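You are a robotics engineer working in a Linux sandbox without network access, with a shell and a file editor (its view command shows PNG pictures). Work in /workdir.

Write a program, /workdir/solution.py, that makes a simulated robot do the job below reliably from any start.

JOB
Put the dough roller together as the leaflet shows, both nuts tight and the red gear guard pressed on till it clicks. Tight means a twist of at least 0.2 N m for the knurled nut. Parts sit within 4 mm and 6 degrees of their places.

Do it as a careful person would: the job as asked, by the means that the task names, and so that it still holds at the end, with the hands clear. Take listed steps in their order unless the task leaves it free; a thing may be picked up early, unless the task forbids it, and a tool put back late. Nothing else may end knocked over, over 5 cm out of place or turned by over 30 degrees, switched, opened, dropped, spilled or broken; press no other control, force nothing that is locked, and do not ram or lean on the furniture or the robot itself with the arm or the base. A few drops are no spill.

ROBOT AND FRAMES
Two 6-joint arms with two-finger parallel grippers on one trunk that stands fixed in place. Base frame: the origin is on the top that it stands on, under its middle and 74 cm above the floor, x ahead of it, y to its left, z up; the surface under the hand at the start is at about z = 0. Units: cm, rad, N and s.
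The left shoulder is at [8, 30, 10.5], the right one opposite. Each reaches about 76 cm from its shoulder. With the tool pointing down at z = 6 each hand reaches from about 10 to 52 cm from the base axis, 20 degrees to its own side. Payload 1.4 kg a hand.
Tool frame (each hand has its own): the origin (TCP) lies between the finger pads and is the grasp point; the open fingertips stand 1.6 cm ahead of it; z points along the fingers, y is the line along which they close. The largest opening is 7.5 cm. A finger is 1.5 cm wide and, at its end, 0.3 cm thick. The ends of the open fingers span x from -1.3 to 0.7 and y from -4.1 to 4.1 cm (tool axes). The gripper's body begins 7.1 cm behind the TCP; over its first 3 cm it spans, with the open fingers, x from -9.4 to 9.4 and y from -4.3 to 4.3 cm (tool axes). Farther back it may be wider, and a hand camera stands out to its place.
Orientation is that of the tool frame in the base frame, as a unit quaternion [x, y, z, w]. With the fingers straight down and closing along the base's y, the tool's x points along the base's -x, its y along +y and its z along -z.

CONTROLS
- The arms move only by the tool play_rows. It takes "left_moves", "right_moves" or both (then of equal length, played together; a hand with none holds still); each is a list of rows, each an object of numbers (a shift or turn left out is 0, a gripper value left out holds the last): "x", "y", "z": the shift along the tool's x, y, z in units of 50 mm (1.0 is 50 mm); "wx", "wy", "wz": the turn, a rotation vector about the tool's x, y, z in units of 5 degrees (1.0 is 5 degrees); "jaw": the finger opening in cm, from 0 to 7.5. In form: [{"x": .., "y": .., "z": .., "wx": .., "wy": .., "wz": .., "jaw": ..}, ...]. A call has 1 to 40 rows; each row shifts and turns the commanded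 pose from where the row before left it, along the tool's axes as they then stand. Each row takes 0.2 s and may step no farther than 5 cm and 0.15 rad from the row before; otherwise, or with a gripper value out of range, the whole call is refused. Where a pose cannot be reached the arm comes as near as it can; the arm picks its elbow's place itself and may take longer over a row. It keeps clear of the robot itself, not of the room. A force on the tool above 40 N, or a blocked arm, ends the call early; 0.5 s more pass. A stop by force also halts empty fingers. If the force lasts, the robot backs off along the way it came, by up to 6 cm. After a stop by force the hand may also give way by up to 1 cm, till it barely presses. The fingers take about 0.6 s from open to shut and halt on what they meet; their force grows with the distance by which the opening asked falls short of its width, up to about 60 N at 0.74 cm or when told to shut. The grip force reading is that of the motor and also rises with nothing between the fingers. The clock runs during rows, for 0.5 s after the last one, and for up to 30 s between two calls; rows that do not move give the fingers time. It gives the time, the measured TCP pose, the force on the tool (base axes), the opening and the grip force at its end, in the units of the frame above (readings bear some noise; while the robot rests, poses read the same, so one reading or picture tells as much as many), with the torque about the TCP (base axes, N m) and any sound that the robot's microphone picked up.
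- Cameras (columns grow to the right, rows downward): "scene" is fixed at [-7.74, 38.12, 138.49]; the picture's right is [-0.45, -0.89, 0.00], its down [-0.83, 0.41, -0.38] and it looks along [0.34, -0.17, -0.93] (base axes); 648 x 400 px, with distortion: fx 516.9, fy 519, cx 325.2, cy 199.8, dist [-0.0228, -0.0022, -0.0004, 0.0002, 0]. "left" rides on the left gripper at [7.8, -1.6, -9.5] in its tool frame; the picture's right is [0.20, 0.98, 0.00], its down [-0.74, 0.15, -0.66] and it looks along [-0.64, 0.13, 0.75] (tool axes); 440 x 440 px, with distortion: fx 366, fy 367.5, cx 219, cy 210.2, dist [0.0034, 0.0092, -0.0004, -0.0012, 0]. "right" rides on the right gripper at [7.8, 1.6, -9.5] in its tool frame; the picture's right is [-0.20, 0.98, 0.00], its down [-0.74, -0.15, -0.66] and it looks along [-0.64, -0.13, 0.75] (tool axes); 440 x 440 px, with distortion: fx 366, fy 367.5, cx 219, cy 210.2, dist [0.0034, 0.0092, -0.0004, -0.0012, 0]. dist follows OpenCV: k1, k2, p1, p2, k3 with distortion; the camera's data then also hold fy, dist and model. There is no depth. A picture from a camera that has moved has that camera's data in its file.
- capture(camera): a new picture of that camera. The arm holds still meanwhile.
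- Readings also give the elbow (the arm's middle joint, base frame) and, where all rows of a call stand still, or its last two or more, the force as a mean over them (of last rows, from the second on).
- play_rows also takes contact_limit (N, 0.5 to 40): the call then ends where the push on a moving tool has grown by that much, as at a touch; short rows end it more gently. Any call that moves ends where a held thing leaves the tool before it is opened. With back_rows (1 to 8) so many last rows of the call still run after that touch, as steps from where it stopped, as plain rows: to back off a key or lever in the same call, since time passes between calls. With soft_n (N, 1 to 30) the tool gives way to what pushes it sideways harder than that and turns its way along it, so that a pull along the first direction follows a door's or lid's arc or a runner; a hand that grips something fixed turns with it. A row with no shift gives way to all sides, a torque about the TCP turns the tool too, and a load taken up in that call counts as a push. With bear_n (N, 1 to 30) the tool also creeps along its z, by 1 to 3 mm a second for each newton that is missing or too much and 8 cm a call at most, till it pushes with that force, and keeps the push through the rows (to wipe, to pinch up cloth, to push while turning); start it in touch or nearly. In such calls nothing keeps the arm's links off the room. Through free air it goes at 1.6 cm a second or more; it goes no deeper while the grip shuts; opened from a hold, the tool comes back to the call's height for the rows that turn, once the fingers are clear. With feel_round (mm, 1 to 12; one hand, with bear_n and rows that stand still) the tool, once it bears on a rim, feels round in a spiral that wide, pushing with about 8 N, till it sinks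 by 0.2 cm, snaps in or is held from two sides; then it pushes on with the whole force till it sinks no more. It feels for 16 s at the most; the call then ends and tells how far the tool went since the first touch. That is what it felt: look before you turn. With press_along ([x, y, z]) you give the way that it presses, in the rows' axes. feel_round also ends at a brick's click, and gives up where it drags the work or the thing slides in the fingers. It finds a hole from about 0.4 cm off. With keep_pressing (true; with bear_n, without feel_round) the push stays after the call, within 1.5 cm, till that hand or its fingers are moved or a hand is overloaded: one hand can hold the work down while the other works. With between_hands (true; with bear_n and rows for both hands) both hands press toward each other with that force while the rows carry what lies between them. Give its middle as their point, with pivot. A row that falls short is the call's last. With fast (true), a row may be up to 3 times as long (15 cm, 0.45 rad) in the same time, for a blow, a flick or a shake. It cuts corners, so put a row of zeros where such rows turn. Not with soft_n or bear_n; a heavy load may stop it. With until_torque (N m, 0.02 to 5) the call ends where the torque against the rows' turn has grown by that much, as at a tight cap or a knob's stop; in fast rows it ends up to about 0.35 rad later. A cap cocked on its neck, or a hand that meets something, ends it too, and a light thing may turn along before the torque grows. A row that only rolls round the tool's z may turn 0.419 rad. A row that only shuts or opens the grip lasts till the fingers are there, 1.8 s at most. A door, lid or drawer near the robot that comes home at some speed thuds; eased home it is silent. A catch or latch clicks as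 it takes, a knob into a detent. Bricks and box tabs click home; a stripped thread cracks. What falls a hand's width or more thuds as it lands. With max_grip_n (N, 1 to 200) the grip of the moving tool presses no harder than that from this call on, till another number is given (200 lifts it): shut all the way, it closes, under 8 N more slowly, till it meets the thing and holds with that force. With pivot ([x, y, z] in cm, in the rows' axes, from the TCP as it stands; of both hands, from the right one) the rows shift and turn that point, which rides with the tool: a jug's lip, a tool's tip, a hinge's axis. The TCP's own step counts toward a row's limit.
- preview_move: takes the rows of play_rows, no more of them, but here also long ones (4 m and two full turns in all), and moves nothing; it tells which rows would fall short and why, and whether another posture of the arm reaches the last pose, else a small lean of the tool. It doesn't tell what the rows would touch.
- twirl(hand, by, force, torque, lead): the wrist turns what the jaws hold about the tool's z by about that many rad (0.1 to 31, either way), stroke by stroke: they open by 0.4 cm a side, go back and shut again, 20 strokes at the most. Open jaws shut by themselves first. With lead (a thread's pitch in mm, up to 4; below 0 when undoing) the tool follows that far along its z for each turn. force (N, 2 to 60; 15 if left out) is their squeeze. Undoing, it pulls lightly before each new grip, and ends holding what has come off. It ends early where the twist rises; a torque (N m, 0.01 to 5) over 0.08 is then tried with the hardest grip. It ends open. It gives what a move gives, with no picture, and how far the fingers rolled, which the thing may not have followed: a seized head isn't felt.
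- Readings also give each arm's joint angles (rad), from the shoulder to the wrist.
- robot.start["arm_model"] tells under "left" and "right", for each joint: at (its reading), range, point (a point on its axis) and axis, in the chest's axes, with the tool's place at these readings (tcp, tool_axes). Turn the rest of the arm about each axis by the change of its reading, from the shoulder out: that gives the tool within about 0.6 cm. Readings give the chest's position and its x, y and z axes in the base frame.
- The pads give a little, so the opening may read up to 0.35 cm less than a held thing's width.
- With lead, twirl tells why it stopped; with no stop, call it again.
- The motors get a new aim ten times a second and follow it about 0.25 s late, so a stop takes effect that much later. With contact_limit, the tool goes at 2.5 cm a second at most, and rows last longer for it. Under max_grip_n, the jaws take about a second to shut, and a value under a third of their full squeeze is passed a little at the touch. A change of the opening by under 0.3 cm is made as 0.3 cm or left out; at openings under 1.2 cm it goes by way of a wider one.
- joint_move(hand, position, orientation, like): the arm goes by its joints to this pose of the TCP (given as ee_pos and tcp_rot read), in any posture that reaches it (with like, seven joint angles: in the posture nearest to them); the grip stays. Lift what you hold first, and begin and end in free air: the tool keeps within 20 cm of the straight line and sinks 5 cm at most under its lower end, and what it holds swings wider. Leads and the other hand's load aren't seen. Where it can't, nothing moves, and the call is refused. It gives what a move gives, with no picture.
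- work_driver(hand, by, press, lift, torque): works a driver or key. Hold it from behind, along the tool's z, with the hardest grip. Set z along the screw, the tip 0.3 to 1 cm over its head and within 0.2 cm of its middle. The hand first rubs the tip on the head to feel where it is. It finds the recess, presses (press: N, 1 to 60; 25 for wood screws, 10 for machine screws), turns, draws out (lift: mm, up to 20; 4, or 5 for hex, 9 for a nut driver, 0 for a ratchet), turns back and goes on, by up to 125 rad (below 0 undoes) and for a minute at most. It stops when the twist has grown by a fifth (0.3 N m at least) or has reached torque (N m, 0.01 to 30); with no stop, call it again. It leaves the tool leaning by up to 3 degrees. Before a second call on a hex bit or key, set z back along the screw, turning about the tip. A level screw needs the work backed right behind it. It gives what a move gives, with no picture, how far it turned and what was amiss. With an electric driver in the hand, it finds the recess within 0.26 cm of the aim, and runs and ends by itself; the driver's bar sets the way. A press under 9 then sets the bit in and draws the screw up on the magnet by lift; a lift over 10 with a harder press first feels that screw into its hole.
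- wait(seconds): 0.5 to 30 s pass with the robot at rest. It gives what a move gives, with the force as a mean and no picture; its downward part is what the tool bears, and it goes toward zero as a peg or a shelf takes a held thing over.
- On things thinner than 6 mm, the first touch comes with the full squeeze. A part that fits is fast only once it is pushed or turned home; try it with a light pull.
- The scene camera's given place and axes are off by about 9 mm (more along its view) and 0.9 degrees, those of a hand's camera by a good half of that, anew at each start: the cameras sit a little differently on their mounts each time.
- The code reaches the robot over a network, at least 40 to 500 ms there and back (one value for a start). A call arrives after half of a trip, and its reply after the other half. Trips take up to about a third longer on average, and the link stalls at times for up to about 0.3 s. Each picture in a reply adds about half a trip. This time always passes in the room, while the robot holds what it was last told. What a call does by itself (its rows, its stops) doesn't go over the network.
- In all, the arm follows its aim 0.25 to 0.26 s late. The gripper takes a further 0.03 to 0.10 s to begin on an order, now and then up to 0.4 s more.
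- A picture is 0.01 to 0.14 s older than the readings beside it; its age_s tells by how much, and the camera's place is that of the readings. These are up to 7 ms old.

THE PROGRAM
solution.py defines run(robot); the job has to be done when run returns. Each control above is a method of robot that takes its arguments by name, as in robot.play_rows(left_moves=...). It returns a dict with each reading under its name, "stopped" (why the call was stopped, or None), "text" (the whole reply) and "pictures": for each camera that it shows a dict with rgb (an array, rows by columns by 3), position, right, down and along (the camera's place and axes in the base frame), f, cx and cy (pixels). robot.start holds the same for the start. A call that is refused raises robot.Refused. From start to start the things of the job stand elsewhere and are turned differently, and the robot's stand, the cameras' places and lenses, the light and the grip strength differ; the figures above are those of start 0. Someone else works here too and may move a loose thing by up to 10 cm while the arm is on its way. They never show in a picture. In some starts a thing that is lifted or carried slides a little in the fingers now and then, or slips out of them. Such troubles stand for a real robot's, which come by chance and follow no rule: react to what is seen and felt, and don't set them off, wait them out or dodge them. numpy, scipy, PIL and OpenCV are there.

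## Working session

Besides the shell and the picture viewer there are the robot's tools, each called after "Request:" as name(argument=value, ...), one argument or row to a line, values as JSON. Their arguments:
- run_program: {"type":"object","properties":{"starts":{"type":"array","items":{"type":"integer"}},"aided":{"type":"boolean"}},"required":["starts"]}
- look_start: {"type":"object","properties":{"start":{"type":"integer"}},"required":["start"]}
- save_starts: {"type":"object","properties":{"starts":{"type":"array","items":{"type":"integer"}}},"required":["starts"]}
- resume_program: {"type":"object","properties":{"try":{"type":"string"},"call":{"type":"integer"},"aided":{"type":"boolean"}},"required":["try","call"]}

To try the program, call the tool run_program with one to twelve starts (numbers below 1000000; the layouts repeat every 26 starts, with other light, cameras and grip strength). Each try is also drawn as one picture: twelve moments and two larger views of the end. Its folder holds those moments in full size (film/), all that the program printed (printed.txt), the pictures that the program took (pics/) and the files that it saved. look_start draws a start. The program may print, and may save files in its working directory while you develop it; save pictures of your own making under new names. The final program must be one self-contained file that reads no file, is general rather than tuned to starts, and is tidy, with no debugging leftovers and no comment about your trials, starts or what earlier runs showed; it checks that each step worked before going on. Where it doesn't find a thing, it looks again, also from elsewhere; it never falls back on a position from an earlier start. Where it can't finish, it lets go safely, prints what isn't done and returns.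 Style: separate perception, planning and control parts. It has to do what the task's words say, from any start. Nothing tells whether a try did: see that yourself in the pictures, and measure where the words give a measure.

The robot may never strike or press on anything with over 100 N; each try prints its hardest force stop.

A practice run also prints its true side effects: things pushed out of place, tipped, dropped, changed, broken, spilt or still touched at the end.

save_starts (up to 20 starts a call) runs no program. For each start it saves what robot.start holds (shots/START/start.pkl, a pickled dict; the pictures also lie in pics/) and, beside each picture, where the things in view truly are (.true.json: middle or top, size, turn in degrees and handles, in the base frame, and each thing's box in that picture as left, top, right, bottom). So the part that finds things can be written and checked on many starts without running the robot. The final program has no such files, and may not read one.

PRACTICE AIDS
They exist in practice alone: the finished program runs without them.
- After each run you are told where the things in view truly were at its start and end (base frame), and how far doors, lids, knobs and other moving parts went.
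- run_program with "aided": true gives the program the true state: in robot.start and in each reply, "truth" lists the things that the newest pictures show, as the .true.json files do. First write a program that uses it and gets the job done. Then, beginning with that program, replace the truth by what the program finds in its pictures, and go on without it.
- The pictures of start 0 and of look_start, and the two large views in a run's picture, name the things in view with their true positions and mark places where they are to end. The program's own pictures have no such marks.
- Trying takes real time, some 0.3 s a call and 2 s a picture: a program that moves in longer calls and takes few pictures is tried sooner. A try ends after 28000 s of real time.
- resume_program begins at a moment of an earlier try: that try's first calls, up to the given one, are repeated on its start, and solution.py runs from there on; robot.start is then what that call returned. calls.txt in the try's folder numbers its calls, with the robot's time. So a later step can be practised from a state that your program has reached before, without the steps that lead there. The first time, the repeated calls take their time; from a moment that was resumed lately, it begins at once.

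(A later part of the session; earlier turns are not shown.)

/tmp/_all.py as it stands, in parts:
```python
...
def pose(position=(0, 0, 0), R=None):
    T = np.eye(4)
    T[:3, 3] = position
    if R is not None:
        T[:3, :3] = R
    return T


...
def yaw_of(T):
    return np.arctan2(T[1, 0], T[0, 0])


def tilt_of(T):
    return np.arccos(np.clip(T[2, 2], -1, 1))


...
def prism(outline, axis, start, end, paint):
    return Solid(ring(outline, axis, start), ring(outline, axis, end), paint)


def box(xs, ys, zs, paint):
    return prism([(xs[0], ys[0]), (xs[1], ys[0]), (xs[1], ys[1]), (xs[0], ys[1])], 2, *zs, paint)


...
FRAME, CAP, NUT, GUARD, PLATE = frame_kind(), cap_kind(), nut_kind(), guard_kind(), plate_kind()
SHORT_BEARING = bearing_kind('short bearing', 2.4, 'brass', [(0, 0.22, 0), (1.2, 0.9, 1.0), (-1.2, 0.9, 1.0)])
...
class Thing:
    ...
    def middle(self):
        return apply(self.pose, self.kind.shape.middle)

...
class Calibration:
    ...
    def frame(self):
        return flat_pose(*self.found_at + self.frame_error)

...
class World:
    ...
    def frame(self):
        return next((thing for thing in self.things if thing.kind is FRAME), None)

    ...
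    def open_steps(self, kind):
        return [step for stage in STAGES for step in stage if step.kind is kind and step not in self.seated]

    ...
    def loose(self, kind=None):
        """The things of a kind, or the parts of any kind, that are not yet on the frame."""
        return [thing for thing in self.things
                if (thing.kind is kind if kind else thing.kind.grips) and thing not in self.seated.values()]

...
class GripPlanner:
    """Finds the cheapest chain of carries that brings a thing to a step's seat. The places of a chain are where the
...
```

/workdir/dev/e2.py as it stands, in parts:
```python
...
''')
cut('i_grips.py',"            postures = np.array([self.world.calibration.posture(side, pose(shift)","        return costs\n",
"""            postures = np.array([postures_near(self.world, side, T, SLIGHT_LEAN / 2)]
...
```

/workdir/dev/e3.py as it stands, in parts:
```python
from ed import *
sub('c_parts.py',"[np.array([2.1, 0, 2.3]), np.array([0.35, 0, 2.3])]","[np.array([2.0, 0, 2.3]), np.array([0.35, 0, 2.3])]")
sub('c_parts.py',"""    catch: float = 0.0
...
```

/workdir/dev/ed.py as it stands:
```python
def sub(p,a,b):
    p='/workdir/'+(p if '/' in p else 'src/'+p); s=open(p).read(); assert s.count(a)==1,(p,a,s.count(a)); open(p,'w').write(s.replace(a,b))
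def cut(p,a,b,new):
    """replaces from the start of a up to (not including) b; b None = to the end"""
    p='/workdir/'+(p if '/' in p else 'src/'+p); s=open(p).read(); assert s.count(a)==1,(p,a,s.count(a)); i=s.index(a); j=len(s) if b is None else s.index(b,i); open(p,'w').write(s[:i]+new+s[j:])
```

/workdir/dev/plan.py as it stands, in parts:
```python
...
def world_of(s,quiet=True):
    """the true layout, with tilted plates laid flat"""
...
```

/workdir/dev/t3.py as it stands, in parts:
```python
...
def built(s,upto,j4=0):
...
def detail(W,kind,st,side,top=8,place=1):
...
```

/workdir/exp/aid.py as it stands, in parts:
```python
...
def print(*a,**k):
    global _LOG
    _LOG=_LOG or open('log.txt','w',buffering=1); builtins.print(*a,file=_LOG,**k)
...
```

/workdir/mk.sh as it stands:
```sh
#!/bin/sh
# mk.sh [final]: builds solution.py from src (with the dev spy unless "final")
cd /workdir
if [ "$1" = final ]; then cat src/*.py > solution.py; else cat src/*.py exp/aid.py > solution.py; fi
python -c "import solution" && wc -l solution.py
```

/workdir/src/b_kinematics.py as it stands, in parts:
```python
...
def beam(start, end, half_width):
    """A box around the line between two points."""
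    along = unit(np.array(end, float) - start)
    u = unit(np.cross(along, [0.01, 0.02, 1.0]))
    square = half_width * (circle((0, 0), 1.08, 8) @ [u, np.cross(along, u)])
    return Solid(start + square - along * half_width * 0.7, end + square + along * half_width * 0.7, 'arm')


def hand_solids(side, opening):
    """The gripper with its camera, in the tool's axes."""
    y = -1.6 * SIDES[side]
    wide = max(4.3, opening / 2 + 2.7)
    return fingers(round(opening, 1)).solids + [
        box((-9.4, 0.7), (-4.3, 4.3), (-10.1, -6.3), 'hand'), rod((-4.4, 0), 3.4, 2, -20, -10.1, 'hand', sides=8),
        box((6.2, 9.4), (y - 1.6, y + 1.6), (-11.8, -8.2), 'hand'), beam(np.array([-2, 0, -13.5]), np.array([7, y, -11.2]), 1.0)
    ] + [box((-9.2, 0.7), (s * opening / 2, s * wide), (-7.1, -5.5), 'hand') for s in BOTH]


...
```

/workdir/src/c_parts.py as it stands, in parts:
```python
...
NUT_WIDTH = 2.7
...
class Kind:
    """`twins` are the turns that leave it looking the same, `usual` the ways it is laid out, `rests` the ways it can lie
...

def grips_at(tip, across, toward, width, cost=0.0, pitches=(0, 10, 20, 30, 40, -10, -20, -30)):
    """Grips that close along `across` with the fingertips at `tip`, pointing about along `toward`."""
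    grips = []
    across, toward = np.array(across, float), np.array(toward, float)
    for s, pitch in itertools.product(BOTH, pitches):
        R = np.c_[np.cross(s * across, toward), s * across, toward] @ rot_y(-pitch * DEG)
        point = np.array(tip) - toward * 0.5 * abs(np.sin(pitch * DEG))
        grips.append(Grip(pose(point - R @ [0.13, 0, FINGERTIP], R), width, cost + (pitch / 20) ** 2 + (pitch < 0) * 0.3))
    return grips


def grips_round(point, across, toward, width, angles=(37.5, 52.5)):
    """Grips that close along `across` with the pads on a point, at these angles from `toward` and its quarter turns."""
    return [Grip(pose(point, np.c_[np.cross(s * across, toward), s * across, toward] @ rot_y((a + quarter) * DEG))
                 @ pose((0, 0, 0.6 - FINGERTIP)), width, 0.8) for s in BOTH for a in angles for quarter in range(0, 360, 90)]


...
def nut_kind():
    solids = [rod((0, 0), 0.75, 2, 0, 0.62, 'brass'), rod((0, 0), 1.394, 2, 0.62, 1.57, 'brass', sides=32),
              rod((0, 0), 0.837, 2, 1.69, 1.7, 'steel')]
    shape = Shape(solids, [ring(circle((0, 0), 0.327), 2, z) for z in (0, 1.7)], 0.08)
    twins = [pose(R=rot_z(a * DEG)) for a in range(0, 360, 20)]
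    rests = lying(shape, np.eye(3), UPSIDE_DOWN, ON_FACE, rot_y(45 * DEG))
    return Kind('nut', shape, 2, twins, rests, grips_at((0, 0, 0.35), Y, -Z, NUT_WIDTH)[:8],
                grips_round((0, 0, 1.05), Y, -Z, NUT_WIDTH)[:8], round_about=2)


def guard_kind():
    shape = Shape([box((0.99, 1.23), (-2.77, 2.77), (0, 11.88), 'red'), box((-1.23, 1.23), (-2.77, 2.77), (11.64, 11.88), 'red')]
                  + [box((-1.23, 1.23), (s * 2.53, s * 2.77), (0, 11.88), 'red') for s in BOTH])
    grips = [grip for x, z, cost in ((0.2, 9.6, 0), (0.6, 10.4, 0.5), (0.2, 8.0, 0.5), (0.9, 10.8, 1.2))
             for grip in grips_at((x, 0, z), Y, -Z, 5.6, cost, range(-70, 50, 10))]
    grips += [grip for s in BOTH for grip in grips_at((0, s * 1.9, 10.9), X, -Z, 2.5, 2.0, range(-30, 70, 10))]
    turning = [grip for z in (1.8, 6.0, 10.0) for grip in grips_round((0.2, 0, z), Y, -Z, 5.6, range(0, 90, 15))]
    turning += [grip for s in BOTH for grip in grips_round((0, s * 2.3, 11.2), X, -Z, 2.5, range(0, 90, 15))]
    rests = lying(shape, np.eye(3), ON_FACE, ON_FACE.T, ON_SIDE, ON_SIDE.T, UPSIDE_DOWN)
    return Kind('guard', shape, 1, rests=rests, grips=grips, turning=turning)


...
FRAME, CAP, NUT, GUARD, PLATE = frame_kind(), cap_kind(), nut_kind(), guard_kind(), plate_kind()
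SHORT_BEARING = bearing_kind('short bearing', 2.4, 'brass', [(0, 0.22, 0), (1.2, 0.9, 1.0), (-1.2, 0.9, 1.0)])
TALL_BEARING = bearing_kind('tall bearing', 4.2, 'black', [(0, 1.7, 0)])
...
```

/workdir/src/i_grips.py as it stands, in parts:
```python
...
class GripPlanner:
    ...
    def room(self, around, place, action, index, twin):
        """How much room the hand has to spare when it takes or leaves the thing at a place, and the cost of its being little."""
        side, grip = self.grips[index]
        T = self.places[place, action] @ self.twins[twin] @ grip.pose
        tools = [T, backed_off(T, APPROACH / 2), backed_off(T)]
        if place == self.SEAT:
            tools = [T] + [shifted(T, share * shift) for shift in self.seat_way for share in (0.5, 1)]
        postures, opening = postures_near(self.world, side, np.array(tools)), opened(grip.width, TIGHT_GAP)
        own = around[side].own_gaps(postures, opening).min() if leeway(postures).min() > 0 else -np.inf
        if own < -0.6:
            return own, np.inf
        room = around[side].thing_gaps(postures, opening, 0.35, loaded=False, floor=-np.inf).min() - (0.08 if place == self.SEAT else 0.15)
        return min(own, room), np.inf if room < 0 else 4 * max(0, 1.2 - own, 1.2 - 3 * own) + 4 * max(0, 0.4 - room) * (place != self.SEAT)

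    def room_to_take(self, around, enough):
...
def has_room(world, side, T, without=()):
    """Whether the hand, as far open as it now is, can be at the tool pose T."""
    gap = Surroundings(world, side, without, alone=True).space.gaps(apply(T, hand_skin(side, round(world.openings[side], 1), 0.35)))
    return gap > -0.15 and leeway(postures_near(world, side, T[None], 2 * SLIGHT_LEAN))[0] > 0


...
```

```bash
cd /workdir; cat src/g_sight.py; cat exp/aid.py; cat dev/ed.py; cat dev/plan.py
```

```text
# ======================================================================================
# Perception: keeping what is known up to date
# ======================================================================================

def size_rank(thing):
    return next(rank for rank, group in enumerate(BY_SIZE) if thing.kind in group)


class Overview:
    """The table as the fixed camera has shown it. Where an arm is in the way, an earlier picture fills in."""

    def __init__(self, world, shot):
        self.world, self.picture, self.refuted = world, Picture(shot), []
        self.tint, self.known = np.zeros(self.picture.rgb.shape, np.float32), np.zeros(self.picture.veil.shape, bool)
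        self.register()
        self.add(shot)

    def robot_solids(self):
        world = self.world
        arms = [arm_solids(side, world.postures[side] + world.calibration.errors[side][:6], world.openings[side]) for side in SIDES]
        return sum(arms + [hold.thing.bulk for hold in world.holds.values() if hold], MAST)

    def register(self):
        """Corrects the camera's given pose by where the robot's feet show."""
        picture, given = self.picture, inv(self.picture.pose)
        fitter = EdgeFitter(picture, FEET)
        picture.veil = picture.silhouette(self.robot_solids(), given)
        T = fitter.slide(given, 22)
        picture.veil = picture.silhouette(self.robot_solids(), T)
        trust = carried(firmness(0.6, 0.6, 0.9, 0.01, 0.01, 0.01), given)
        picture.pose = inv(fitter.refine(T, given, trust, (3, 2, 1.4, 1, 0.8)).pose)

    def add(self, shot):
        picture = Picture(shot)
        picture.pose = self.picture.pose
        picture.veil = picture.silhouette(self.robot_solids() + COLUMNS + FEET.solids, inv(picture.pose), 4)
        fresh = picture.veil == 0
        self.tint[fresh], self.known[fresh] = tints_of(picture)[fresh], True
        self.world.outline = table_outline(picture, self.tint, self.known)
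        grid = np.array([(x, y, 0) for x in range(-4, 72, 2) for y in range(-90, 91, 2)], float)
        out = np.min([np.linalg.norm(grid[:, :2] - shoulder(side)[:2], axis=1) for side in SIDES], 0)
        self.world.spots = grid[(out > 8) & (out < 62) & (depth_within(self.world.outline, grid) > 1)]

    def forget(self, thing):
        """Drops what the pictures showed of a thing, as it is about to be elsewhere."""
        self.known[self.picture.silhouette(thing.bulk, inv(self.picture.pose), 4) > 0] = False

    def shows(self, places):
        """Which places on the table have been seen, with nothing in front of them."""
        self.picture.veil = self.picture.silhouette([solid for thing in self.world.things if thing.kind is not LEAFLET
                                                     for solid in thing.bulk], inv(self.picture.pose), 2) | ~self.known
        return self.picture.shows(self.picture.project(places))

    def take_stock(self):
        """Strikes off the things that the pictures no longer bear out, and searches for the missing ones."""
        world = self.world
        finder = Finder(self.picture, self.tint, self.known, world.outline)
        for thing in world.seated.values():
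            finder.claim(thing)
        for thing in sorted(world.things, key=size_rank):
            if thing not in world.seated.values() and not world.is_held(thing):
                here, near = (finder.match(thing.kind, thing.pose, reach) for reach in (0.8, 3))
                least = max(Finder.GOOD, 0.75 * near.quality) if thing.kind is FRAME or not thing.exact else 0
                if here.seen > 0.5 and here.quality < least:
                    world.lose(thing)
                else:
                    finder.claim(thing)
        for find in finder.search(world.missing(), world.strayed, self.refuted):
            world.add(find.kind, find.pose)


class Sight:
    """Takes pictures and measures things in them."""

    FOUND, SURE = 0.4, 0.48

    def __init__(self, robot, world, arms):
        self.robot, self.world, self.arms = robot, world, arms
        self.overview = Overview(world, robot.start['pictures']['scene'])
        self.given, self.mounts, self.finger_shots = {}, {}, {side: [] for side in SIDES}
        for side in SIDES:
            picture = Picture(robot.start['pictures'][side])
            self.given[side] = inv(arms.read[side]) @ picture.pose
            self.learn_mount(side, picture)

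    def overlook(self):
        self.overview.add(self.robot.capture(camera='scene')['pictures']['scene'])

    def learn_mount(self, side, picture):
        self.finger_shots[side].append(finger_fit(picture, self.given[side], self.world.openings[side]))
        self.mounts[side] = find_mount(self.given[side], self.finger_shots[side])

    def look(self, side):
        picture = Picture(self.robot.capture(camera=side)['pictures'][side])
        self.arms.note(side, picture.pose @ inv(self.given[side]))
        if not self.world.holds[side] and len(self.finger_shots[side]) < 8 and self.world.openings[side] > 3:
            self.learn_mount(side, picture)
        picture.side = side
        picture.pose = self.world.tool(side) @ self.mounts[side]
        picture.veil = picture.silhouette(fingers(round(self.world.openings[side], 1)).solids, inv(self.mounts[side]), 3)
        picture.veil[385:] = 1
        return picture

    def finder(self, picture):
        small, other = picture.halved(), other_side(picture.side)
        robot = COLUMNS + FEET.solids + MAST + arm_solids(other, self.world.postures[other], self.world.openings[other])
        ahead = [solid for solid in robot if apply(inv(small.pose), solid.corners)[:, 2].min() > 1]
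        small.veil |= small.silhouette(ahead, inv(small.pose), 2)
        return Finder(small, tints_of(small), small.veil == 0, self.world.outline)

    def fitter(self, picture, thing):
        """An edge fitter for a thing, which leaves out what other things hide of it."""
        eye, reach = picture.pose[:3, 3], thing.kind.shape.radius
        way, screens = thing.middle - eye, []
        for other in self.world.things:
            along = np.clip((other.middle - eye) @ way / (way @ way), 0, 1)
            if other is not thing and other.exact and np.linalg.norm(eye + along * way - other.middle) < reach + other.kind.shape.radius:
                screens.append((other.kind.shape, picture.local(other.pose)))
        return EdgeFitter(picture, thing.kind.shape, screens)

    def frame_in(self, picture):
        """Measures the frame and learns from it where the hand is. Returns the frame's pose as this picture has it,
        or as it was known if the picture does not show it well."""
        world, side = self.world, picture.side
        fitter, T = self.fitter(picture, world.frame), picture.local(world.frame.pose)
        for loose in (False, True)[world.calibration.count(side) < 3:]:
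            if loose:
                fit = fitter.refine(fitter.slide(T, 70), T, firmness(2, 2, 2, 0.1, 0.1, 0.1), (8, 6, 4, 3, 2, 1.4, 1, 0.8))
            else:
                fit = fitter.refine(T, T, firmness(0.4, 0.4, 0.4, 0.02, 0.02, 0.02))
            if fit.support > self.FOUND and fit.count > 150:
                world.calibration.add(side, world.postures[side], self.mounts[side] @ fit.pose, fit.information)
                world.frame.exact = True
                world.refresh()
                picture.pose = world.tool(side) @ self.mounts[side]
                return picture.pose @ fit.pose
        return world.frame.pose

    def held_in(self, picture):
        """Checks how the held part sits between the fingers, and follows it if it has slid. Returns whether it was found."""
        hold, mount = self.world.holds[picture.side], self.mounts[picture.side]
        fitter, T = self.fitter(picture, hold.thing), inv(mount) @ hold.pose
        trust = carried(firmness(0.4, 0.05, 0.3, 0.01, 0.1, 0.01), hold.pose)
        best = fitter.refine(T, T, firmness(*[1e-5] * 6), (0.8,))
        for start, blurs in ((T, (3, 2, 1.4, 1, 0.8)), (fitter.slide(T, 40), (6, 4, 3, 2, 1.4, 1, 0.8))):
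            fit = fitter.refine(start, T, trust, blurs)
            if fit.support > max(0.35, best.support + 0.03):
                best, hold.pose = fit, hold.thing.kind.twin_nearest(mount @ fit.pose, hold.pose)
        self.world.refresh()
        return best.support > 0.3

    def rest_fit(self, picture, thing, T, slant=0.02, reach=0):
        """The fit, in the base frame, of a thing that lies about at the pose T, give or take a slant. The smaller the
        thing shows, the less its size says about its distance, and the more its expected height counts."""
        fitter, start, shape = self.fitter(picture, thing), picture.local(T), thing.kind.shape
        trust = carried(firmness(1.5, 1.5, 0.4 + 4 * slant, slant, slant, 0.2), pose(R=T[:3, :3]))
        fit = fitter.refine(fitter.slide(start, reach) if reach else start, start, trust, (6, 4, 3, 2, 1.4, 1, 0.8))
        ray = picture.pose[:3, :3] @ apply(fit.pose, shape.middle)
        excess = picture.pose[2, 3] + ray[2] - apply(T, shape.middle)[2]
        doubt = (0.4 * (ray @ ray) / (picture.focal[0] * shape.radius) / (0.25 + slant * shape.radius)) ** 2
        fit.pose = shifted(picture.pose @ fit.pose, -ray * excess / min(ray[2], -5) * doubt / (1 + doubt))
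        return fit

    def thing_in(self, picture, thing, reaches=(0,), support=FOUND):
        """Measures a thing within so many pixels of where it is thought to be. Returns whether it was found."""
        fit = max((self.rest_fit(picture, thing, thing.pose, reach=reach) for reach in reaches), key=lambda fit: fit.support)
        if fit.support > support:
            thing.pose, thing.exact = thing.kind.twin_nearest(fit.pose, thing.pose), True
        return fit.support > support

    def is_gone(self, side, thing):
        """Measures a thing that the hand is about to grip. Returns whether the camera shows that it is not there."""
        picture = self.look(side)
        in_view = len(self.fitter(picture, thing).in_view(picture.local(thing.pose))) > 70
        return in_view and not self.thing_in(picture, thing, (0, 14, 40), self.SURE)

    def recognise(self, picture, finder, thing):
        """How a loose thing lies, by its paint and its edges; None if it is not to be seen."""
        kind, found, best = thing.kind, None, 0
        finds = finder.finds_at(kind, finder.picture.project(thing.middle), 2.5, kind.ways if kind in self.world.strayed else kind.usual)
        starts = [turned(find.pose, apply(find.pose, kind.shape.middle), yaw) for find in finds
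                  if find.quality > 0.3 and find.score > 0.6 * finds[0].score for yaw in np.arange(0, kind.period(find.pose), np.pi)]
        for start, slant in itertools.product(starts + [thing.pose], (0.02, 0.15)):
            fit = self.rest_fit(picture, thing, start, slant, 14 * (start is thing.pose))
            paint = finder.match(kind, fit.pose, 0.1)
            merit = fit.support + 0.5 * paint.score / max(finds[0].score, 1) - 0.3 * slant + 0.03 * kind.is_upright(fit.pose)
            if merit > best and fit.support > (self.FOUND if paint.quality > 0.5 else self.SURE):
                found, best = fit.pose, merit
        return found

    def recognise_around(self, side, target):
        """Measures what lies close to a loose part, and returns how the part itself lies, if it is to be seen."""
        picture, near = self.look(side), Space([target.bulk])
        finder = self.finder(picture)
        for thing in sorted(self.world.things, key=size_rank):
            if thing is not target and thing.kind is not LEAFLET and near.gaps(apply(thing.pose, part_skin(thing.kind, 1.5))) < Space.FAR:
                if not thing.exact and finder.match(thing.kind, thing.pose, 0).seen > 0.75:
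                    T = self.recognise(picture, finder, thing)
                    if T is not None and thing.kind.lie_alike(T, thing.pose):
                        thing.pose, thing.exact = T, True
                if thing.exact:
                    finder.claim(thing)
        return self.recognise(picture, finder, target)

    def search_with(self, side):
        """Searches a hand's view for the missing things. Returns which of the table's spots it showed."""
        picture, world = self.look(side), self.world
        finder = self.finder(picture)
        for thing in world.things:
            finder.claim(thing)
        finder.picture.veil = np.uint8(finder.scores['known'] == 0)
        for find in finder.search([kind for kind in world.missing() if kind.grips or kind is FRAME], world.missing()):
            if find.seen > 0.4:
                world.add(find.kind, find.pose)
        near = np.linalg.norm(world.spots - picture.pose[:3, 3], axis=1) < 60
        return near & finder.picture.shows(finder.picture.project(world.spots), 15)

    def off_seat(self, side, step, thing, support=FOUND):
        """Looks for a part at a step's seat. Returns its pose in the seat's axes, or None if it is not to be seen there."""
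        picture = self.look(side)
        seat = self.frame_in(picture) @ step.seat
        thing.pose = shifted(seat, UP * self.world.slack.get(step, 0))
        return inv(seat) @ thing.pose if self.thing_in(picture, thing, support=support) else None


# ---------------- dev only ----------------
import pickle, time, traceback, os, builtins, glob
_LOG=None
def print(*a,**k):
    global _LOG
    _LOG=_LOG or open('log.txt','w',buffering=1); builtins.print(*a,file=_LOG,**k)
np.set_printoptions(precision=2, suppress=True, linewidth=220)
cv2.setNumThreads(1)
class Spy:
    def __init__(s,robot): s.r=robot; s.start=robot.start; s.Refused=robot.Refused; s.n=0; s.loud=False; s.pics=0; s.t=0; s.last=robot.start
    def __getattr__(s,name):
        def f(**k):
            s.n+=1; r=getattr(s.r,name)(**k); s.t=r.get('time',s.t); s.pics+=len(r.get('pictures') or ())
            if name!='capture': s.last=r
            extra={a:v for a,v in r.items() if not a.startswith(('left_','right_','chest','truth','pict','text','time','stopped','taken','stops')) and 'allow' not in a}
            if name!='capture' and (r['stopped'] or extra or s.loud or name!='play_rows' or 'until_torque' in k or 'max_grip_n' in k):
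                h='left' if 'left_moves' in k or k.get('hand')=='left' else 'right'
                print(f'  #{s.n} {h[0]}',{a:v for a,v in k.items() if 'moves' not in a},'STOP:'+str(r['stopped']).replace('the force on the tool changed by as much as was asked','touch').replace('stopped in ','').split('; the commanded')[0][:120] if r['stopped'] else '',r[h+'_ee_pos'],'F',r[h+'_contact_force'],'M',r[h+'_wrist_torque'],'o',r[h+'_opening'],str(extra)[:200] if extra else '')
            return r
        return f
SPY=None
def brief(T): return np.r_[T[:3,3],np.degrees(rotvec(T[:3,:3]))]
def lies(T): return np.r_[T[:3,3],np.degrees([yaw_of(T),tilt_of(T)])].round(1)
def spy_on(cls,name,show,before=None):
    old=getattr(cls,name)
    def new(self,*a,**k):
        if before: before(self,*a)
        out=old(self,*a,**k)
        if show: show(self,out,*a)
        return out
    setattr(cls,name,new)
CPU=collections.Counter()
def timed(owner,name):
    old=getattr(owner,name) if owner else globals()[name]
    def new(*a,**k):
        t=time.process_time()
        try: return old(*a,**k)
        finally: CPU[name]+=time.process_time()-t
    setattr(owner,name,new) if owner else globals().__setitem__(name,new)
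for o,n in ((None,'find_path'),(None,'best_hop'),(None,'viewpoint'),(None,'about_to_be_shut_in'),(None,'longest_stroke'),(None,'parking'),(Overview,'add'),(Overview,'take_stock'),(Sight,'look'),(Sight,'frame_in'),(Sight,'held_in'),(Sight,'recognise'),(Sight,'thing_in'),(Calibration,'solve'),(GripPlanner,'__init__')): timed(o,n)
LASTFIT=[None]; FITS=[]
def _fit(f,out,*a): LASTFIT[0]=out; FITS.append((f,out))
spy_on(EdgeFitter,'refine',_fit)
def sup(): return '%.2f/%d'%max((f.support,f.count) for _,f in FITS) if FITS else '-'
def clear(*a): FITS.clear()
OVER={}
def overlay(pic,items):
    key=id(pic)
    if OVER.get('key')!=key or OVER['n']!=SPY.n: OVER.update(key=key,n=SPY.n,im=cv2.resize((255*(pic.rgb[...,::-1]/255.)**0.8).astype(np.uint8),None,fx=2,fy=2,interpolation=cv2.INTER_CUBIC))
    im=OVER['im']
    for f,T in items:
        i=f.in_view(T)
        if not len(i): continue
        uv,n=f.layout(T,i); d,w=f.offsets(uv,n,1.0)
        for (u,v),ww in zip((uv+.5)*2-.5,w): cv2.circle(im,(int(u*16),int(v*16)),12,(0,255,0) if ww>.4 else (0,0,255),-1,cv2.LINE_AA,4)
    os.makedirs('ov',exist_ok=True); cv2.imwrite(f'ov/{SPY.n}.jpg',im,[1,80])
def ov(s,p,t): overlay(p,[(s.fitter(p,t),p.local(t.pose))])
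def show_held(s,out,p):
    h=s.world.holds[p.side]; print(f'  #{SPY.n} held {out} {sup()}',brief(h.pose)); ov(s,p,h.thing)
def show_thing(s,out,p,t,*a): print(f'  #{SPY.n} thing {t.kind.name} {out} {sup()}',lies(t.pose)); ov(s,p,t)
def show_rec(s,out,p,f,t): print(f'  #{SPY.n} recognise {t.kind.name} {out is not None} {sup()}',lies(t.pose if out is None else out),'' if out is None or t.kind.lie_alike(out,t.pose) else 'UNLIKE'); overlay(p,[(s.fitter(p,t),p.local(t.pose if out is None else out))])
def show_frame(s,out,p):
    SUP[0]=sup(); ov(s,p,Thing(FRAME,out) if 0 else s.world.frame)
    if not s.world.holds[p.side]: print(f'  #{SPY.n} frame {p.side[0]} {sup()}',lies(out))
SUP=['']
spy_on(Sight,'held_in',show_held,clear); spy_on(Sight,'thing_in',show_thing,clear); spy_on(Sight,'recognise',show_rec,clear); spy_on(Sight,'frame_in',show_frame,clear)
spy_on(Sight,'off_seat',lambda s,out,*a: print('     off_seat',None if out is None else lies(out) if a[1].kind is NUT else brief(out)))
spy_on(Handler,'misplacement',lambda s,out,side,place: print(f'     off z{place[2,3]:.1f}',out[0],f'{out[1]/DEG:.1f}deg frame {SUP[0]} F',s.arms.forces[side]))
spy_on(World,'add',lambda w,out,k,T: print(f'  #{SPY.n} + {k.name}',lies(T)))
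spy_on(World,'lose',lambda w,out,t: print(f'  #{SPY.n} - {t.kind.name}',lies(t.pose)))
spy_on(World,'drop',None,lambda w,side: print(f'  #{SPY.n} DROP {w.holds[side].thing.kind.name}',lies(w.holds[side].thing.pose),'in frame',lies(inv(w.frame.pose)@w.holds[side].thing.pose)))
spy_on(Arms,'tap',None,lambda a,side,T,way,depth,stir=0: print(f'  #{SPY.n+1} tap',stir or ''))
spy_on(Arms,'press_to_click',lambda a,out,side,d: print(f'  #{SPY.n} press {out}',a.read[side][:3,3]-P0[0],a.forces[side]),lambda a,side,d: P0.__setitem__(0,a.read[side][:3,3]))
P0=[0]
spy_on(Job,'carry',None,lambda j,h: print(f'== #{SPY.n} t{SPY.t:.0f} carry {h.thing.kind.name} {h.side} cost {h.cost:.1f} {"final" if h.final else "stop"} from',lies(h.start),'to',lies(h.goal),'grip',brief(h.grip.pose).round(1),h.grip.width))
spy_on(Handler,'tighten',None,lambda h,side,step,stroke: print(f'== #{SPY.n} t{SPY.t:.0f} tighten {side} {len(stroke)}'))
spy_on(Scout,'hunt',None,lambda s,k: print(f'== #{SPY.n} hunt {k.name}'))
spy_on(Job,'free_hands',None,lambda j: print(f'  #{SPY.n} free_hands'))
KINDS=[k for g in BY_SIZE for k in g]; FLAT=[s for g in STAGES for s in g]; STATIC=KINDS+FLAT+[g for k in KINDS for g in k.grips+k.turning]; SID={id(o):i for i,o in enumerate(STATIC)}
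CLASSES={n:c for n,c in list(globals().items()) if isinstance(c,type) and n in 'Job World Arms Sight Scout Handler Overview Picture Calibration Thing Hold Hop Fit Grip'.split()}
class Saver(pickle.Pickler):
    def persistent_id(s,o): return 'spy' if isinstance(o,Spy) else SID[id(o)] if id(o) in SID else 'c'+o.__name__ if isinstance(o,type) and CLASSES.get(o.__name__) is o else None
    def reducer_override(s,o): return (blank,(type(o),),{k:v for k,v in vars(o).items() if k not in('smooth','slope_x','slope_y','grain','edge_maps')}) if type(o).__name__ in CLASSES and not isinstance(o,type) else NotImplemented
import copyreg
def blank(c): return c.__new__(c)
blank=copyreg.__newobj__
class Loader(pickle.Unpickler):
    def persistent_load(s,i): return SPY if i=='spy' else STATIC[i] if isinstance(i,int) else CLASSES[i[1:]]
def save(job,*a):
    os.makedirs('st',exist_ok=True); o=job.sight.overview; t=o.tint; o.tint=t.astype(np.float16)
    with open(f'st/{SPY.n}.pkl','wb') as f: Saver(f).dump(job)
    o.tint=t; print(f'SAVED {SPY.n} t{SPY.t:.0f} cpu {time.process_time():.0f}')
def load(path):
    job=Loader(open(path,'rb')).load(); o=job.sight.overview; o.tint=o.tint.astype(np.float32); return job
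spy_on(Job,'advance',None,save)
spy_on(Arms,'settle',lambda a,out,side,T,*l: out>0.35 and print(f'  #{SPY.n} settle miss',a.world.tool(side)[:3,3]-T[:3,3],l,a.forces[side]))
spy_on(Arms,'feel_to',lambda a,out,side,T,*l: out and distance(a.world.tool(side),T)[0]>0.45 and print(f'  #{SPY.n} felt miss',a.world.tool(side)[:3,3]-T[:3,3],a.forces[side]))
class Enough(BaseException): pass
def _cap(job):
    if SPY.t>2000 or job.setbacks>=CAP_SETBACKS: raise Enough()
CAP_SETBACKS=7
spy_on(Job,'advance',None,_cap)
def traced(name):
    old=getattr(Job,name)
    def new(s,*a):
        try: return old(s,*a)
        except Setback: raise
        except Exception: print(traceback.format_exc()); builtins.print('BUG'); raise
    setattr(Job,name,new)
traced('advance'); traced('free_hands')
def run(robot):
    global SPY
    SPY=Spy(robot)
    try:
        if robot.start['time']>0.5:
            path=open('/workdir/resume.txt').read().strip(); SPY.n=int(path.split('/')[-1][:-4]); job=load(path); job.scout.survey=lambda: None
            job.arms.take(robot.start) if 'left_ee_pos' in robot.start else 0
        else: job=Job(SPY)
        job.run(); save(job)
    except Enough: print('Not done: gave up (dev)'); builtins.print('GAVE UP')
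    except Exception: print(traceback.format_exc()); builtins.print('CRASH')
    print('END calls',SPY.n,'pics',SPY.pics,'t',SPY.t,'cpu',round(time.process_time()),{k:round(v) for k,v in CPU.items()})
def sub(p,a,b):
    p='/workdir/'+(p if '/' in p else 'src/'+p); s=open(p).read(); assert s.count(a)==1,(p,a,s.count(a)); open(p,'w').write(s.replace(a,b))
def cut(p,a,b,new):
    """replaces from the start of a up to (not including) b; b None = to the end"""
    p='/workdir/'+(p if '/' in p else 'src/'+p); s=open(p).read(); assert s.count(a)==1,(p,a,s.count(a)); i=s.index(a); j=len(s) if b is None else s.index(b,i); open(p,'w').write(s[:i]+new+s[j:])
from sv import *
def world_of(s,quiet=True):
    """the true layout, with tilted plates laid flat"""
    p=shot(s); w=World(); w.postures={h:posture_for(h,meas(p.read,h)) for h in SIDES}; w.openings={h:7.5 for h in SIDES}
    o=Overview(w,p.read['pictures']['scene']); f=Finder(o.picture,o.tint,o.known,w.outline).search([LEAFLET],())
    for t in all_truth(s):
        if t['name'] in NAMES: th=thing_of(t); w.add(th.kind,th.pose)
    if f: w.add(LEAFLET,f[0].pose)
    w.outline=np.array([[-12,-80],[80,-80],[80,80],[-12,80]],float) if 0 else w.outline
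    w.postures={h:parking(w,h,65*DEG) for h in SIDES}; return w
if __name__=='__main__':
  for s in map(int,sys.argv[1:]):
    w=world_of(s); [e.__setitem__(3,float(os.environ.get('J4',0))*DEG) for e in w.calibration.errors.values()]; t0=time.time(); line=f'{s:2d} '; tp=te=0
    for group in STAGES:
        todo=list(group); n=0
        while todo:
            th=w.loose(todo[0].kind); n+=1
            if not th: line+=' none'; break
            t2=time.time(); e=about_to_be_shut_in(w); te+=time.time()-t2
            if e: line+=' ['+e.kind.name+']'; th=[e]
            hop=best_hop([GripPlanner(w,t,st) for t in th for st in w.open_steps(t.kind)])
            if hop is None or hop.cost>100 or n>8: line+=' FAIL '+todo[0].kind.name+(' take' if hop is None else ' seat'); break
            th,st=hop.thing,hop.step
            line+=f' {hop.side[0].upper()}{hop.cost-2.5:.1f}'; h=hop.side; t1=time.time()
            try:
                for o in SIDES:
                    if o!=h: w.postures[o]=parking(w,o,65*DEG)
                q=eased(w,h,backed_off(hop.start@hop.grip.pose)); p=find_path(w,h,q,opened(hop.grip.width,.8)); w.postures[h]=q; w.holds[h]=Hold(th,inv(hop.grip.pose),hop.grip.width)
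                T=shifted(hop.goal@hop.grip.pose,w.frame.pose[:3,:3]@st.way[0] if hop.final else UP*APPROACH)
                q=eased(w,h,T); p2=find_path(w,h,q,hop.grip.width); w.postures[h]=q
            except Setback: line+=' NOPATH'+('2' if w.holds[h] else '1'); w.postures[h]=parking(w,h,65*DEG)
            tp+=time.time()-t1; w.holds[h]=None; th.pose=hop.goal
            if hop.final:
                w.seated[st]=th; w.refresh(); todo.remove(st)
                if st.kind is NUT: line+='s%d'%max(len(longest_stroke(w,x,th)) for x in SIDES)
        for st in todo:
            th=(w.loose(st.kind) or [Thing(st.kind,np.eye(4))])[0]; w.seated[st]=th; th in w.things or w.things.append(th); w.refresh()
        line+=' |'
    print(line,f' {time.time()-t0:.0f}s paths {tp:.0f}s ahead {te:.0f}s',flush=True)
```

```bash
cd /workdir/dev; cat > /tmp/e1.py <<'E'
from ed import *
sub('b_kinematics.py',"box((6.2, 9.4), (y - 1.6, y + 1.6), (-11.8, -8.2), 'hand')","box((6.8, 9.6), (y - 1.45, y + 1.45), (-12.0, -8.9), 'hand')")
sub('c_parts.py',"pitches=(0, 10, 20, 30, 40, -10, -20, -30)):","pitches=(0, 10, 20, 30, 40, 46, 51, -10, -20, -30, -36, -41)):")
sub('c_parts.py',"grips_at((0, 0, 0.35), Y, -Z, NUT_WIDTH)[:8]","grips_at((0, 0, 0.35), Y, -Z, NUT_WIDTH)[:12]")
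sub('c_parts.py',"[(0, 0.22, 0), (1.2, 0.9, 1.0), (-1.2, 0.9, 1.0)]","[(0, 0.22, 0), (1.2, 0.9, 1.0), (-1.2, 0.9, 1.0), (1.5, 0.9, 2.0), (-1.5, 0.9, 2.0)]")
sub('c_parts.py',"((0.2, 9.6, 0), (0.6, 10.4, 0.5), (0.2, 8.0, 0.5), (0.9, 10.8, 1.2))","((0.2, 9.6, 0), (0.6, 10.4, 0.5), (0.2, 8.0, 0.5), (0.9, 10.8, 1.2), (0.7, 8.8, 0.8), (-0.3, 10.4, 0.8))")
sub('i_grips.py',"""        return min(own, room), np.inf if room < 0 else 4 * max(0, 1.2 - own, 1.2 - 3 * own) + 4 * max(0, 0.4 - room) * (place != self.SEAT)
""","""        cost = 4 * max(0, 1.2 - own, 1.2 - 3 * own)
        if place == self.SEAT:
            return min(own, room), np.inf if room < -0.2 else cost + (6 - 20 * room) * (room < 0)
        return min(own, room), np.inf if room < 0 else cost + 4 * max(0, 0.4 - room)
""")
sub('i_grips.py',"return gap > -0.15 and","return gap > -0.3 and")
E
python /tmp/e1.py; cd ..; ./mk.sh; cd dev; (J4=-4 python plan.py 5 11 &  J4=-4 python plan.py 19 20; wait)
```

```text
2712 solution.py
 5  L1.3 L2.8 | L0.8 | R4.9 L1.8 R7.7 L2.8 | L1.0 | L1.2 L6.0 L3.1 | L2.6s18 L4.7s12 | L3.8 | R4.0 L1.0 FAIL plate seat |  21s paths 7s ahead 1s
19  L0.6 R3.8 L0.6 | L3.8 | L0.8 L3.8 L1.0 | L5.9 | L0.8 L1.7 | R6.1 L1.0s22 FAIL nut take | L8.1 L1.2 | L0.5 L1.1 |  33s paths 19s ahead 6s
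11  L0.4 R8.1 L1.0 | L0.6 | L0.8 L5.9 L1.8 | L0.9 | L0.6 L1.5 | L0.4s41 L0.9s22 | FAIL guard seat | L0.0 L1.3 |  21s paths 13s ahead 4s
20  R0.3 FAIL short bearing take | L0.4 | R0.5 R0.6 | L0.3 | R0.6 R1.4 | R0.5s42 none | R3.3 | R0.3 R1.1 |  16s paths 12s ahead 1sTraceback (most recent call last):
  File "/tmp/e1.py", line 1, in <module>
    from ed import *
ModuleNotFoundError: No module named 'ed'
```

```bash
cd /workdir/dev; cp /tmp/e1.py ./_e.py; python _e.py; cd ..; ./mk.sh; cd dev; (J4=-4 python plan.py 5 11 &  J4=-4 python plan.py 19 20; wait)
```

```text
2715 solution.py
 5  L1.3 L2.8 | L0.8 | L4.8 R5.8 L2.8 | L1.0 | L1.2 L6.0 L3.1 | L2.6s18 L4.7s16 | L3.8 | R4.0 L1.0 R17.3 L14.0 |  27s paths 10s ahead 1s
19  L0.6 R3.8 L0.6 | L3.8 | L0.8 L3.8 L1.0 | L5.9 | L0.8 L1.7 | R6.1 L1.0s22 FAIL nut take | L8.1 L1.2 | L0.5 L1.1 |  36s paths 20s ahead 7s
20  R0.3 FAIL short bearing take | L0.4 | R0.5 R0.6 | L0.3 | R0.6 R1.4 | R0.5s42 none | R3.3 | R0.3 R1.1 |  18s paths 12s ahead 1s
11  L0.4 R8.1 L1.0 | L0.6 | L0.8 L6.2 L1.8 | L0.9 | L0.6 L1.5 | L0.4s41 L0.9s22 | L19.7 L14.9 | L0.0 L1.3 |  34s paths 24s ahead 4s
```

```bash
cd /workdir/dev; cat t3.py; cat > t4.py <<'E'
from t3 import *
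for lay,K in ((19,NUT),(20,SHORT_BEARING)):
    w=world_of(lay)
    print(lay,[(t.kind.name,t.middle.round(1).tolist(),round(np.degrees(yaw_of(t.pose))),round(np.degrees(tilt_of(t.pose)))) for t in w.things if t.kind is K], w.frame.pose[:3,3])
E
python t4.py; ls ../shots/19 ../shots/19/pics
```

```text
from plan import *
def built(s,upto,j4=0):
    w=world_of(s)
    for e in w.calibration.errors.values(): e[3]=j4*DEG
    for g in STAGES:
        if g[0].kind is upto: break
        for st in g:
            th=(w.loose(st.kind) or [None])[0]
            if th is None: th=Thing(st.kind,np.eye(4)); w.things.append(th)
            w.seated[st]=th
    w.refresh(); return w
def detail(W,kind,st,side,top=8,place=1):
    th=W.loose(kind)[st if place==0 else 0]; st=W.open_steps(kind)[0 if place==0 else st]; P=GripPlanner(W,th,st); A=P.later[side]; rows=[]
    print(kind.name,side,'at',P.places[place,1][:3,3],'yaw %.0f'%np.degrees(yaw_of(P.places[place,1])),'r %.1f'%np.linalg.norm((P.places[place,1][:3,3]-shoulder(side))[:2]),'bearing %.0f'%np.degrees(np.arctan2(*(P.places[place,1][:3,3]-shoulder(side))[1::-1])))
    for i,(s,g) in enumerate(P.grips):
        if s!=side: continue
        for t,tw in enumerate(P.twins):
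            T=P.places[place,1]@tw@g.pose
            if T[2,2]>0.1: continue
            tools=[T]+[shifted(T,sh*x) for x in (P.seat_way if place else [APPROACH*UP]) for sh in (.5,1)]
            q=postures_near(W,side,np.array(tools)); lw=leeway(q); o=opened(g.width,TIGHT_GAP)
            if lw.min()<-0.4: continue
            k=lw.argmin(); j=np.minimum(q[k]-JOINT_RANGE[:,0],JOINT_RANGE[:,1]-q[k]).argmin()
            low=apply(T,hand_outline(side))[:,2].min()
            rows.append((lw.min(),j,A.own_gaps(q,o).min(),A.thing_gaps(q,o,.35,loaded=False,floor=-np.inf).min(),low,T[:3,2].round(2),T[:3,0].round(2),(tw@g.pose)[:3,3].round(1),g.width))
    rows.sort(key=lambda r:-min(r[0]*10,r[2],r[3]*3,r[4]))
    for r in rows[:top]: print('  lee %.2f j%d own %.2f thing %.2f low %.1f'%r[:5],*r[5:])
if __name__=='__main__':
  for s in (5,23):
    w=built(s,PLATE,-4); print(s,w.frame.pose[:3,3],np.degrees(yaw_of(w.frame.pose)))
    for st in (0,1):
        for side in SIDES: detail(w,PLATE,st,side,4)
19 [('nut', [60.7, -17.9, 0.9], 91, 0), ('nut', [74.5, 25.0, 0.9], 69, 0)] [44.591 23.755  0.   ]
20 [('short bearing', [11.3, -36.9, 1.2], -111, 0), ('short bearing', [30.7, -29.9, 1.2], -55, 0)] [ 19.169 -12.217   0.   ]
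../shots/19:
pics
start.pkl

../shots/19/pics:
000_left.json
000_left.png
000_left.true.json
000_right.json
000_right.png
000_right.true.json
000_scene.json
000_scene.png
000_scene.true.json
```

```bash
cd /workdir/dev; cat > t4.py <<'E'
from t3 import *
for j4 in (0,-4):
    w=built(19,NUT,j4); detail(w,NUT,1,'left',6,0)
    w=built(20,SHORT_BEARING,j4); detail(w,SHORT_BEARING,0,'right',8,0)
E
python t4.py
```

```text
nut left at [74.5  25.    0.05] yaw 69 r 68.7 bearing -4
  lee 0.15 j2 own 18.47 thing 2.49 low 0.1 [ 0.76 -0.15 -0.63] [-0.62  0.12 -0.78] [-0.2  1.2  1.9] 2.7
  lee 0.17 j2 own 18.47 thing 2.92 low 0.1 [ 0.77  0.12 -0.63] [-0.62 -0.1  -0.78] [-0.6  1.   1.9] 2.7
short bearing right at [ 11.3 -36.9   0. ] yaw -111 r 8.7 bearing -52
  lee 0.21 j3 own -0.23 thing 0.29 low 2.7 [-0.47  0.18 -0.87] [-0.81  0.31  0.5 ] [0.  2.4 2.5] 2.4
  lee 0.21 j3 own -0.23 thing 0.29 low 2.7 [-0.47  0.18 -0.87] [-0.81  0.31  0.5 ] [0.  2.4 2.5] 2.4
  lee 0.18 j3 own -0.07 thing -0.11 low -0.2 [-0.61  0.24 -0.75] [-0.7   0.27  0.66] [0.  1.2 1.7] 2.4
  lee 0.18 j3 own -0.07 thing -0.11 low -0.2 [-0.61  0.24 -0.75] [-0.7   0.27  0.66] [0.  1.2 1.7] 2.4
  lee 0.17 j3 own 0.44 thing -0.11 low 1.5 [-0.55  0.21 -0.81] [-0.76  0.29  0.59] [0.  2.6 2.4] 2.4
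  lee 0.17 j3 own 0.44 thing -0.11 low 1.5 [-0.55  0.21 -0.81] [-0.76  0.29  0.59] [0.  2.6 2.4] 2.4
  lee 0.17 j3 own 0.23 thing -0.12 low 1.5 [-0.55  0.21 -0.81] [-0.76  0.29  0.59] [0.  2.3 2.4] 2.4
  lee 0.17 j3 own 0.23 thing -0.12 low 1.5 [-0.55  0.21 -0.81] [-0.76  0.29  0.59] [0.  2.3 2.4] 2.4
nut left at [74.5  25.    0.05] yaw 69 r 68.7 bearing -4
  lee 0.15 j2 own 18.47 thing 2.49 low 0.1 [ 0.76 -0.15 -0.63] [-0.62  0.12 -0.78] [-0.2  1.2  1.9] 2.7
  lee 0.17 j2 own 18.47 thing 2.92 low 0.1 [ 0.77  0.12 -0.63] [-0.62 -0.1  -0.78] [-0.6  1.   1.9] 2.7
short bearing right at [ 11.3 -36.9   0. ] yaw -111 r 8.7 bearing -52
  lee 0.10 j3 own 0.02 thing -0.11 low 1.5 [-0.55  0.21 -0.81] [-0.76  0.29  0.59] [0.  2.6 2.4] 2.4
  lee 0.10 j3 own 0.02 thing -0.11 low 1.5 [-0.55  0.21 -0.81] [-0.76  0.29  0.59] [0.  2.6 2.4] 2.4
  lee 0.10 j3 own -0.17 thing -0.12 low 1.5 [-0.55  0.21 -0.81] [-0.76  0.29  0.59] [0.  2.3 2.4] 2.4
  lee 0.10 j3 own -0.17 thing -0.12 low 1.5 [-0.55  0.21 -0.81] [-0.76  0.29  0.59] [0.  2.3 2.4] 2.4
  lee 0.11 j3 own -0.45 thing -0.11 low -0.2 [-0.61  0.24 -0.75] [-0.7   0.27  0.66] [0.  1.2 1.7] 2.4
  lee 0.11 j3 own -0.45 thing -0.11 low -0.2 [-0.61  0.24 -0.75] [-0.7   0.27  0.66] [0.  1.2 1.7] 2.4
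  lee 0.14 j3 own -0.63 thing 0.29 low 2.7 [-0.47  0.18 -0.87] [-0.81  0.31  0.5 ] [0.  2.4 2.5] 2.4
  lee 0.14 j3 own -0.63 thing 0.29 low 2.7 [-0.47  0.18 -0.87] [-0.81  0.31  0.5 ] [0.  2.4 2.5] 2.4
```

View /workdir/shots/19/pics/000_scene.png

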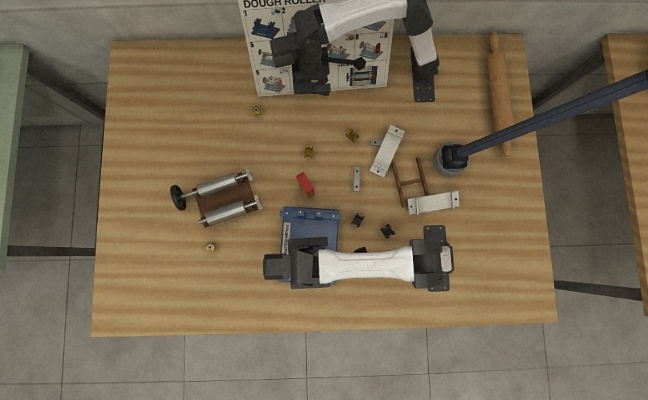

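```bash
cd /workdir/dev; cat > _e.py <<'E'
from ed import *
cut('c_parts.py',"    return Kind('nut', shape","\n\ndef guard_kind","""    grips = grips_at((0, 0, 0.35), Y, -Z, NUT_WIDTH)[:12] + grips_at((0, 0, 0.75), Y, -Z, NUT_WIDTH, 1.0, (47, 52))[:2]
    return Kind('nut', shape, 2, twins, rests, grips, grips_round((0, 0, 1.05), Y, -Z, NUT_WIDTH)[:8], round_about=2)
""")
sub('i_grips.py',"if own < -0.6:","if own < -0.9:")
E
python _e.py; cd ..; ./mk.sh; cd dev; (J4=-4 python plan.py 19 &  J4=-4 python plan.py 20; wait)
```

```text
2715 solution.py
20  R0.3 R21.7 R0.4 | L0.4 | R0.5 R0.6 | L0.3 | R0.6 R1.4 | R0.5s42 none | R3.3 | R0.3 R1.1 |  23s paths 15s ahead 1s
19  L0.6 R3.8 L0.6 | L3.8 | L0.8 L3.8 L1.0 | L5.9 | L0.8 L1.7 | R6.1 L1.0s22 FAIL nut take | L8.1 L1.2 | L0.5 L1.1 |  37s paths 19s ahead 7s
```

```bash
cd /workdir/dev; cat > t4.py <<'E'
from t3 import *
w=built(19,NUT,-4); detail(w,NUT,1,'left',6,0)
th=w.loose(NUT)[1]; P=GripPlanner(w,th,w.open_steps(NUT)[0]); print(np.isfinite(P.costs[0,0]).sum(1), [ (round(np.degrees(np.arccos(-g.pose[2,2]))),g.pose[2,3].round(2)) for g in NUT.grips])
E
python t4.py
```

```text
nut left at [74.5  25.    0.05] yaw 69 r 68.7 bearing -4
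  lee 0.25 j2 own 18.47 thing 2.87 low 0.2 [ 0.77 -0.15 -0.62] [-0.6   0.12 -0.79] [-0.2  1.2  2.3] 2.7
  lee 0.13 j2 own 18.47 thing 3.00 low 0.2 [ 0.78  0.12 -0.62] [-0.61 -0.1  -0.79] [-0.6  1.   2.3] 2.7
  lee 0.02 j2 own 18.47 thing 1.93 low 0.2 [ 0.68 -0.41 -0.62] [-0.53  0.32 -0.79] [0.2 1.2 2.3] 2.7
  lee 0.15 j2 own 18.47 thing 2.49 low 0.1 [ 0.76 -0.15 -0.63] [-0.62  0.12 -0.78] [-0.2  1.2  1.9] 2.7
  lee 0.17 j2 own 18.47 thing 2.92 low 0.1 [ 0.77  0.12 -0.63] [-0.62 -0.1  -0.78] [-0.6  1.   1.9] 2.7
[0 0 0 0 0 0 0 0 0 0 0 0 0 0 0 0 0 0 0 0 0 0 0 0 0 0 0 0] [(0, np.float64(1.99)), (10, np.float64(2.07)), (20, np.float64(2.11)), (30, np.float64(2.09)), (40, np.float64(2.01)), (46, np.float64(1.94)), (51, np.float64(1.87)), (10, np.float64(2.03)), (20, np.float64(2.02)), (30, np.float64(1.96)), (36, np.float64(1.89)), (41, np.float64(1.83)), (47, np.float64(2.33)), (52, np.float64(2.26))]
```

```bash
cd /workdir/dev; cat > _e.py <<'E'
from ed import *
sub('b_kinematics.py',"""        box((6.8, 9.6), (y - 1.45, y + 1.45), (-12.0, -8.9), 'hand'), beam(np.array([-2, 0, -13.5]), np.array([7, y, -11.2]), 1.0)
""","""        prism([(8.6, -8.5), (6.7, -10.1), (8.3, -12.0), (10.2, -10.4)], 1, y - 1.5, y + 1.5, 'hand'),
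        beam(np.array([-2, 0, -13.5]), np.array([7, y, -11.2]), 1.0)
""")
E
python _e.py; cd ..; ./mk.sh; cd dev; (J4=-4 python plan.py 19 11 &  J4=-4 python plan.py 5 20; wait)
```

```text
2716 solution.py
 5  L1.3 L2.8 | L0.8 | L3.5 R5.8 L2.8 | L1.0 | L1.2 L6.0 L3.1 | L2.6s18 L4.7s16 | L3.8 | R4.0 L1.0 R17.3 L14.0 |  28s paths 10s ahead 1s
19  L0.6 R3.8 L0.6 | L3.8 | L0.8 L3.8 L1.0 | L5.9 | L0.8 L1.7 | R6.1 L1.0s22 L8.6s21 | L8.1 L1.2 | L0.5 L1.1 |  38s paths 20s ahead 7s
20  R0.3 R21.7 R0.4 | L0.4 | R0.5 R0.6 | L0.3 | R0.6 R1.4 | R0.5s42 none | R3.3 | R0.3 R1.1 |  22s paths 15s ahead 1s
11  L0.4 R8.1 L1.0 | L0.6 | L0.8 L5.7 L1.8 | L0.9 | L0.6 L1.5 | L0.4s41 L0.9s22 | L19.7 L14.9 | L0.0 L1.3 |  34s paths 24s ahead 3s
```

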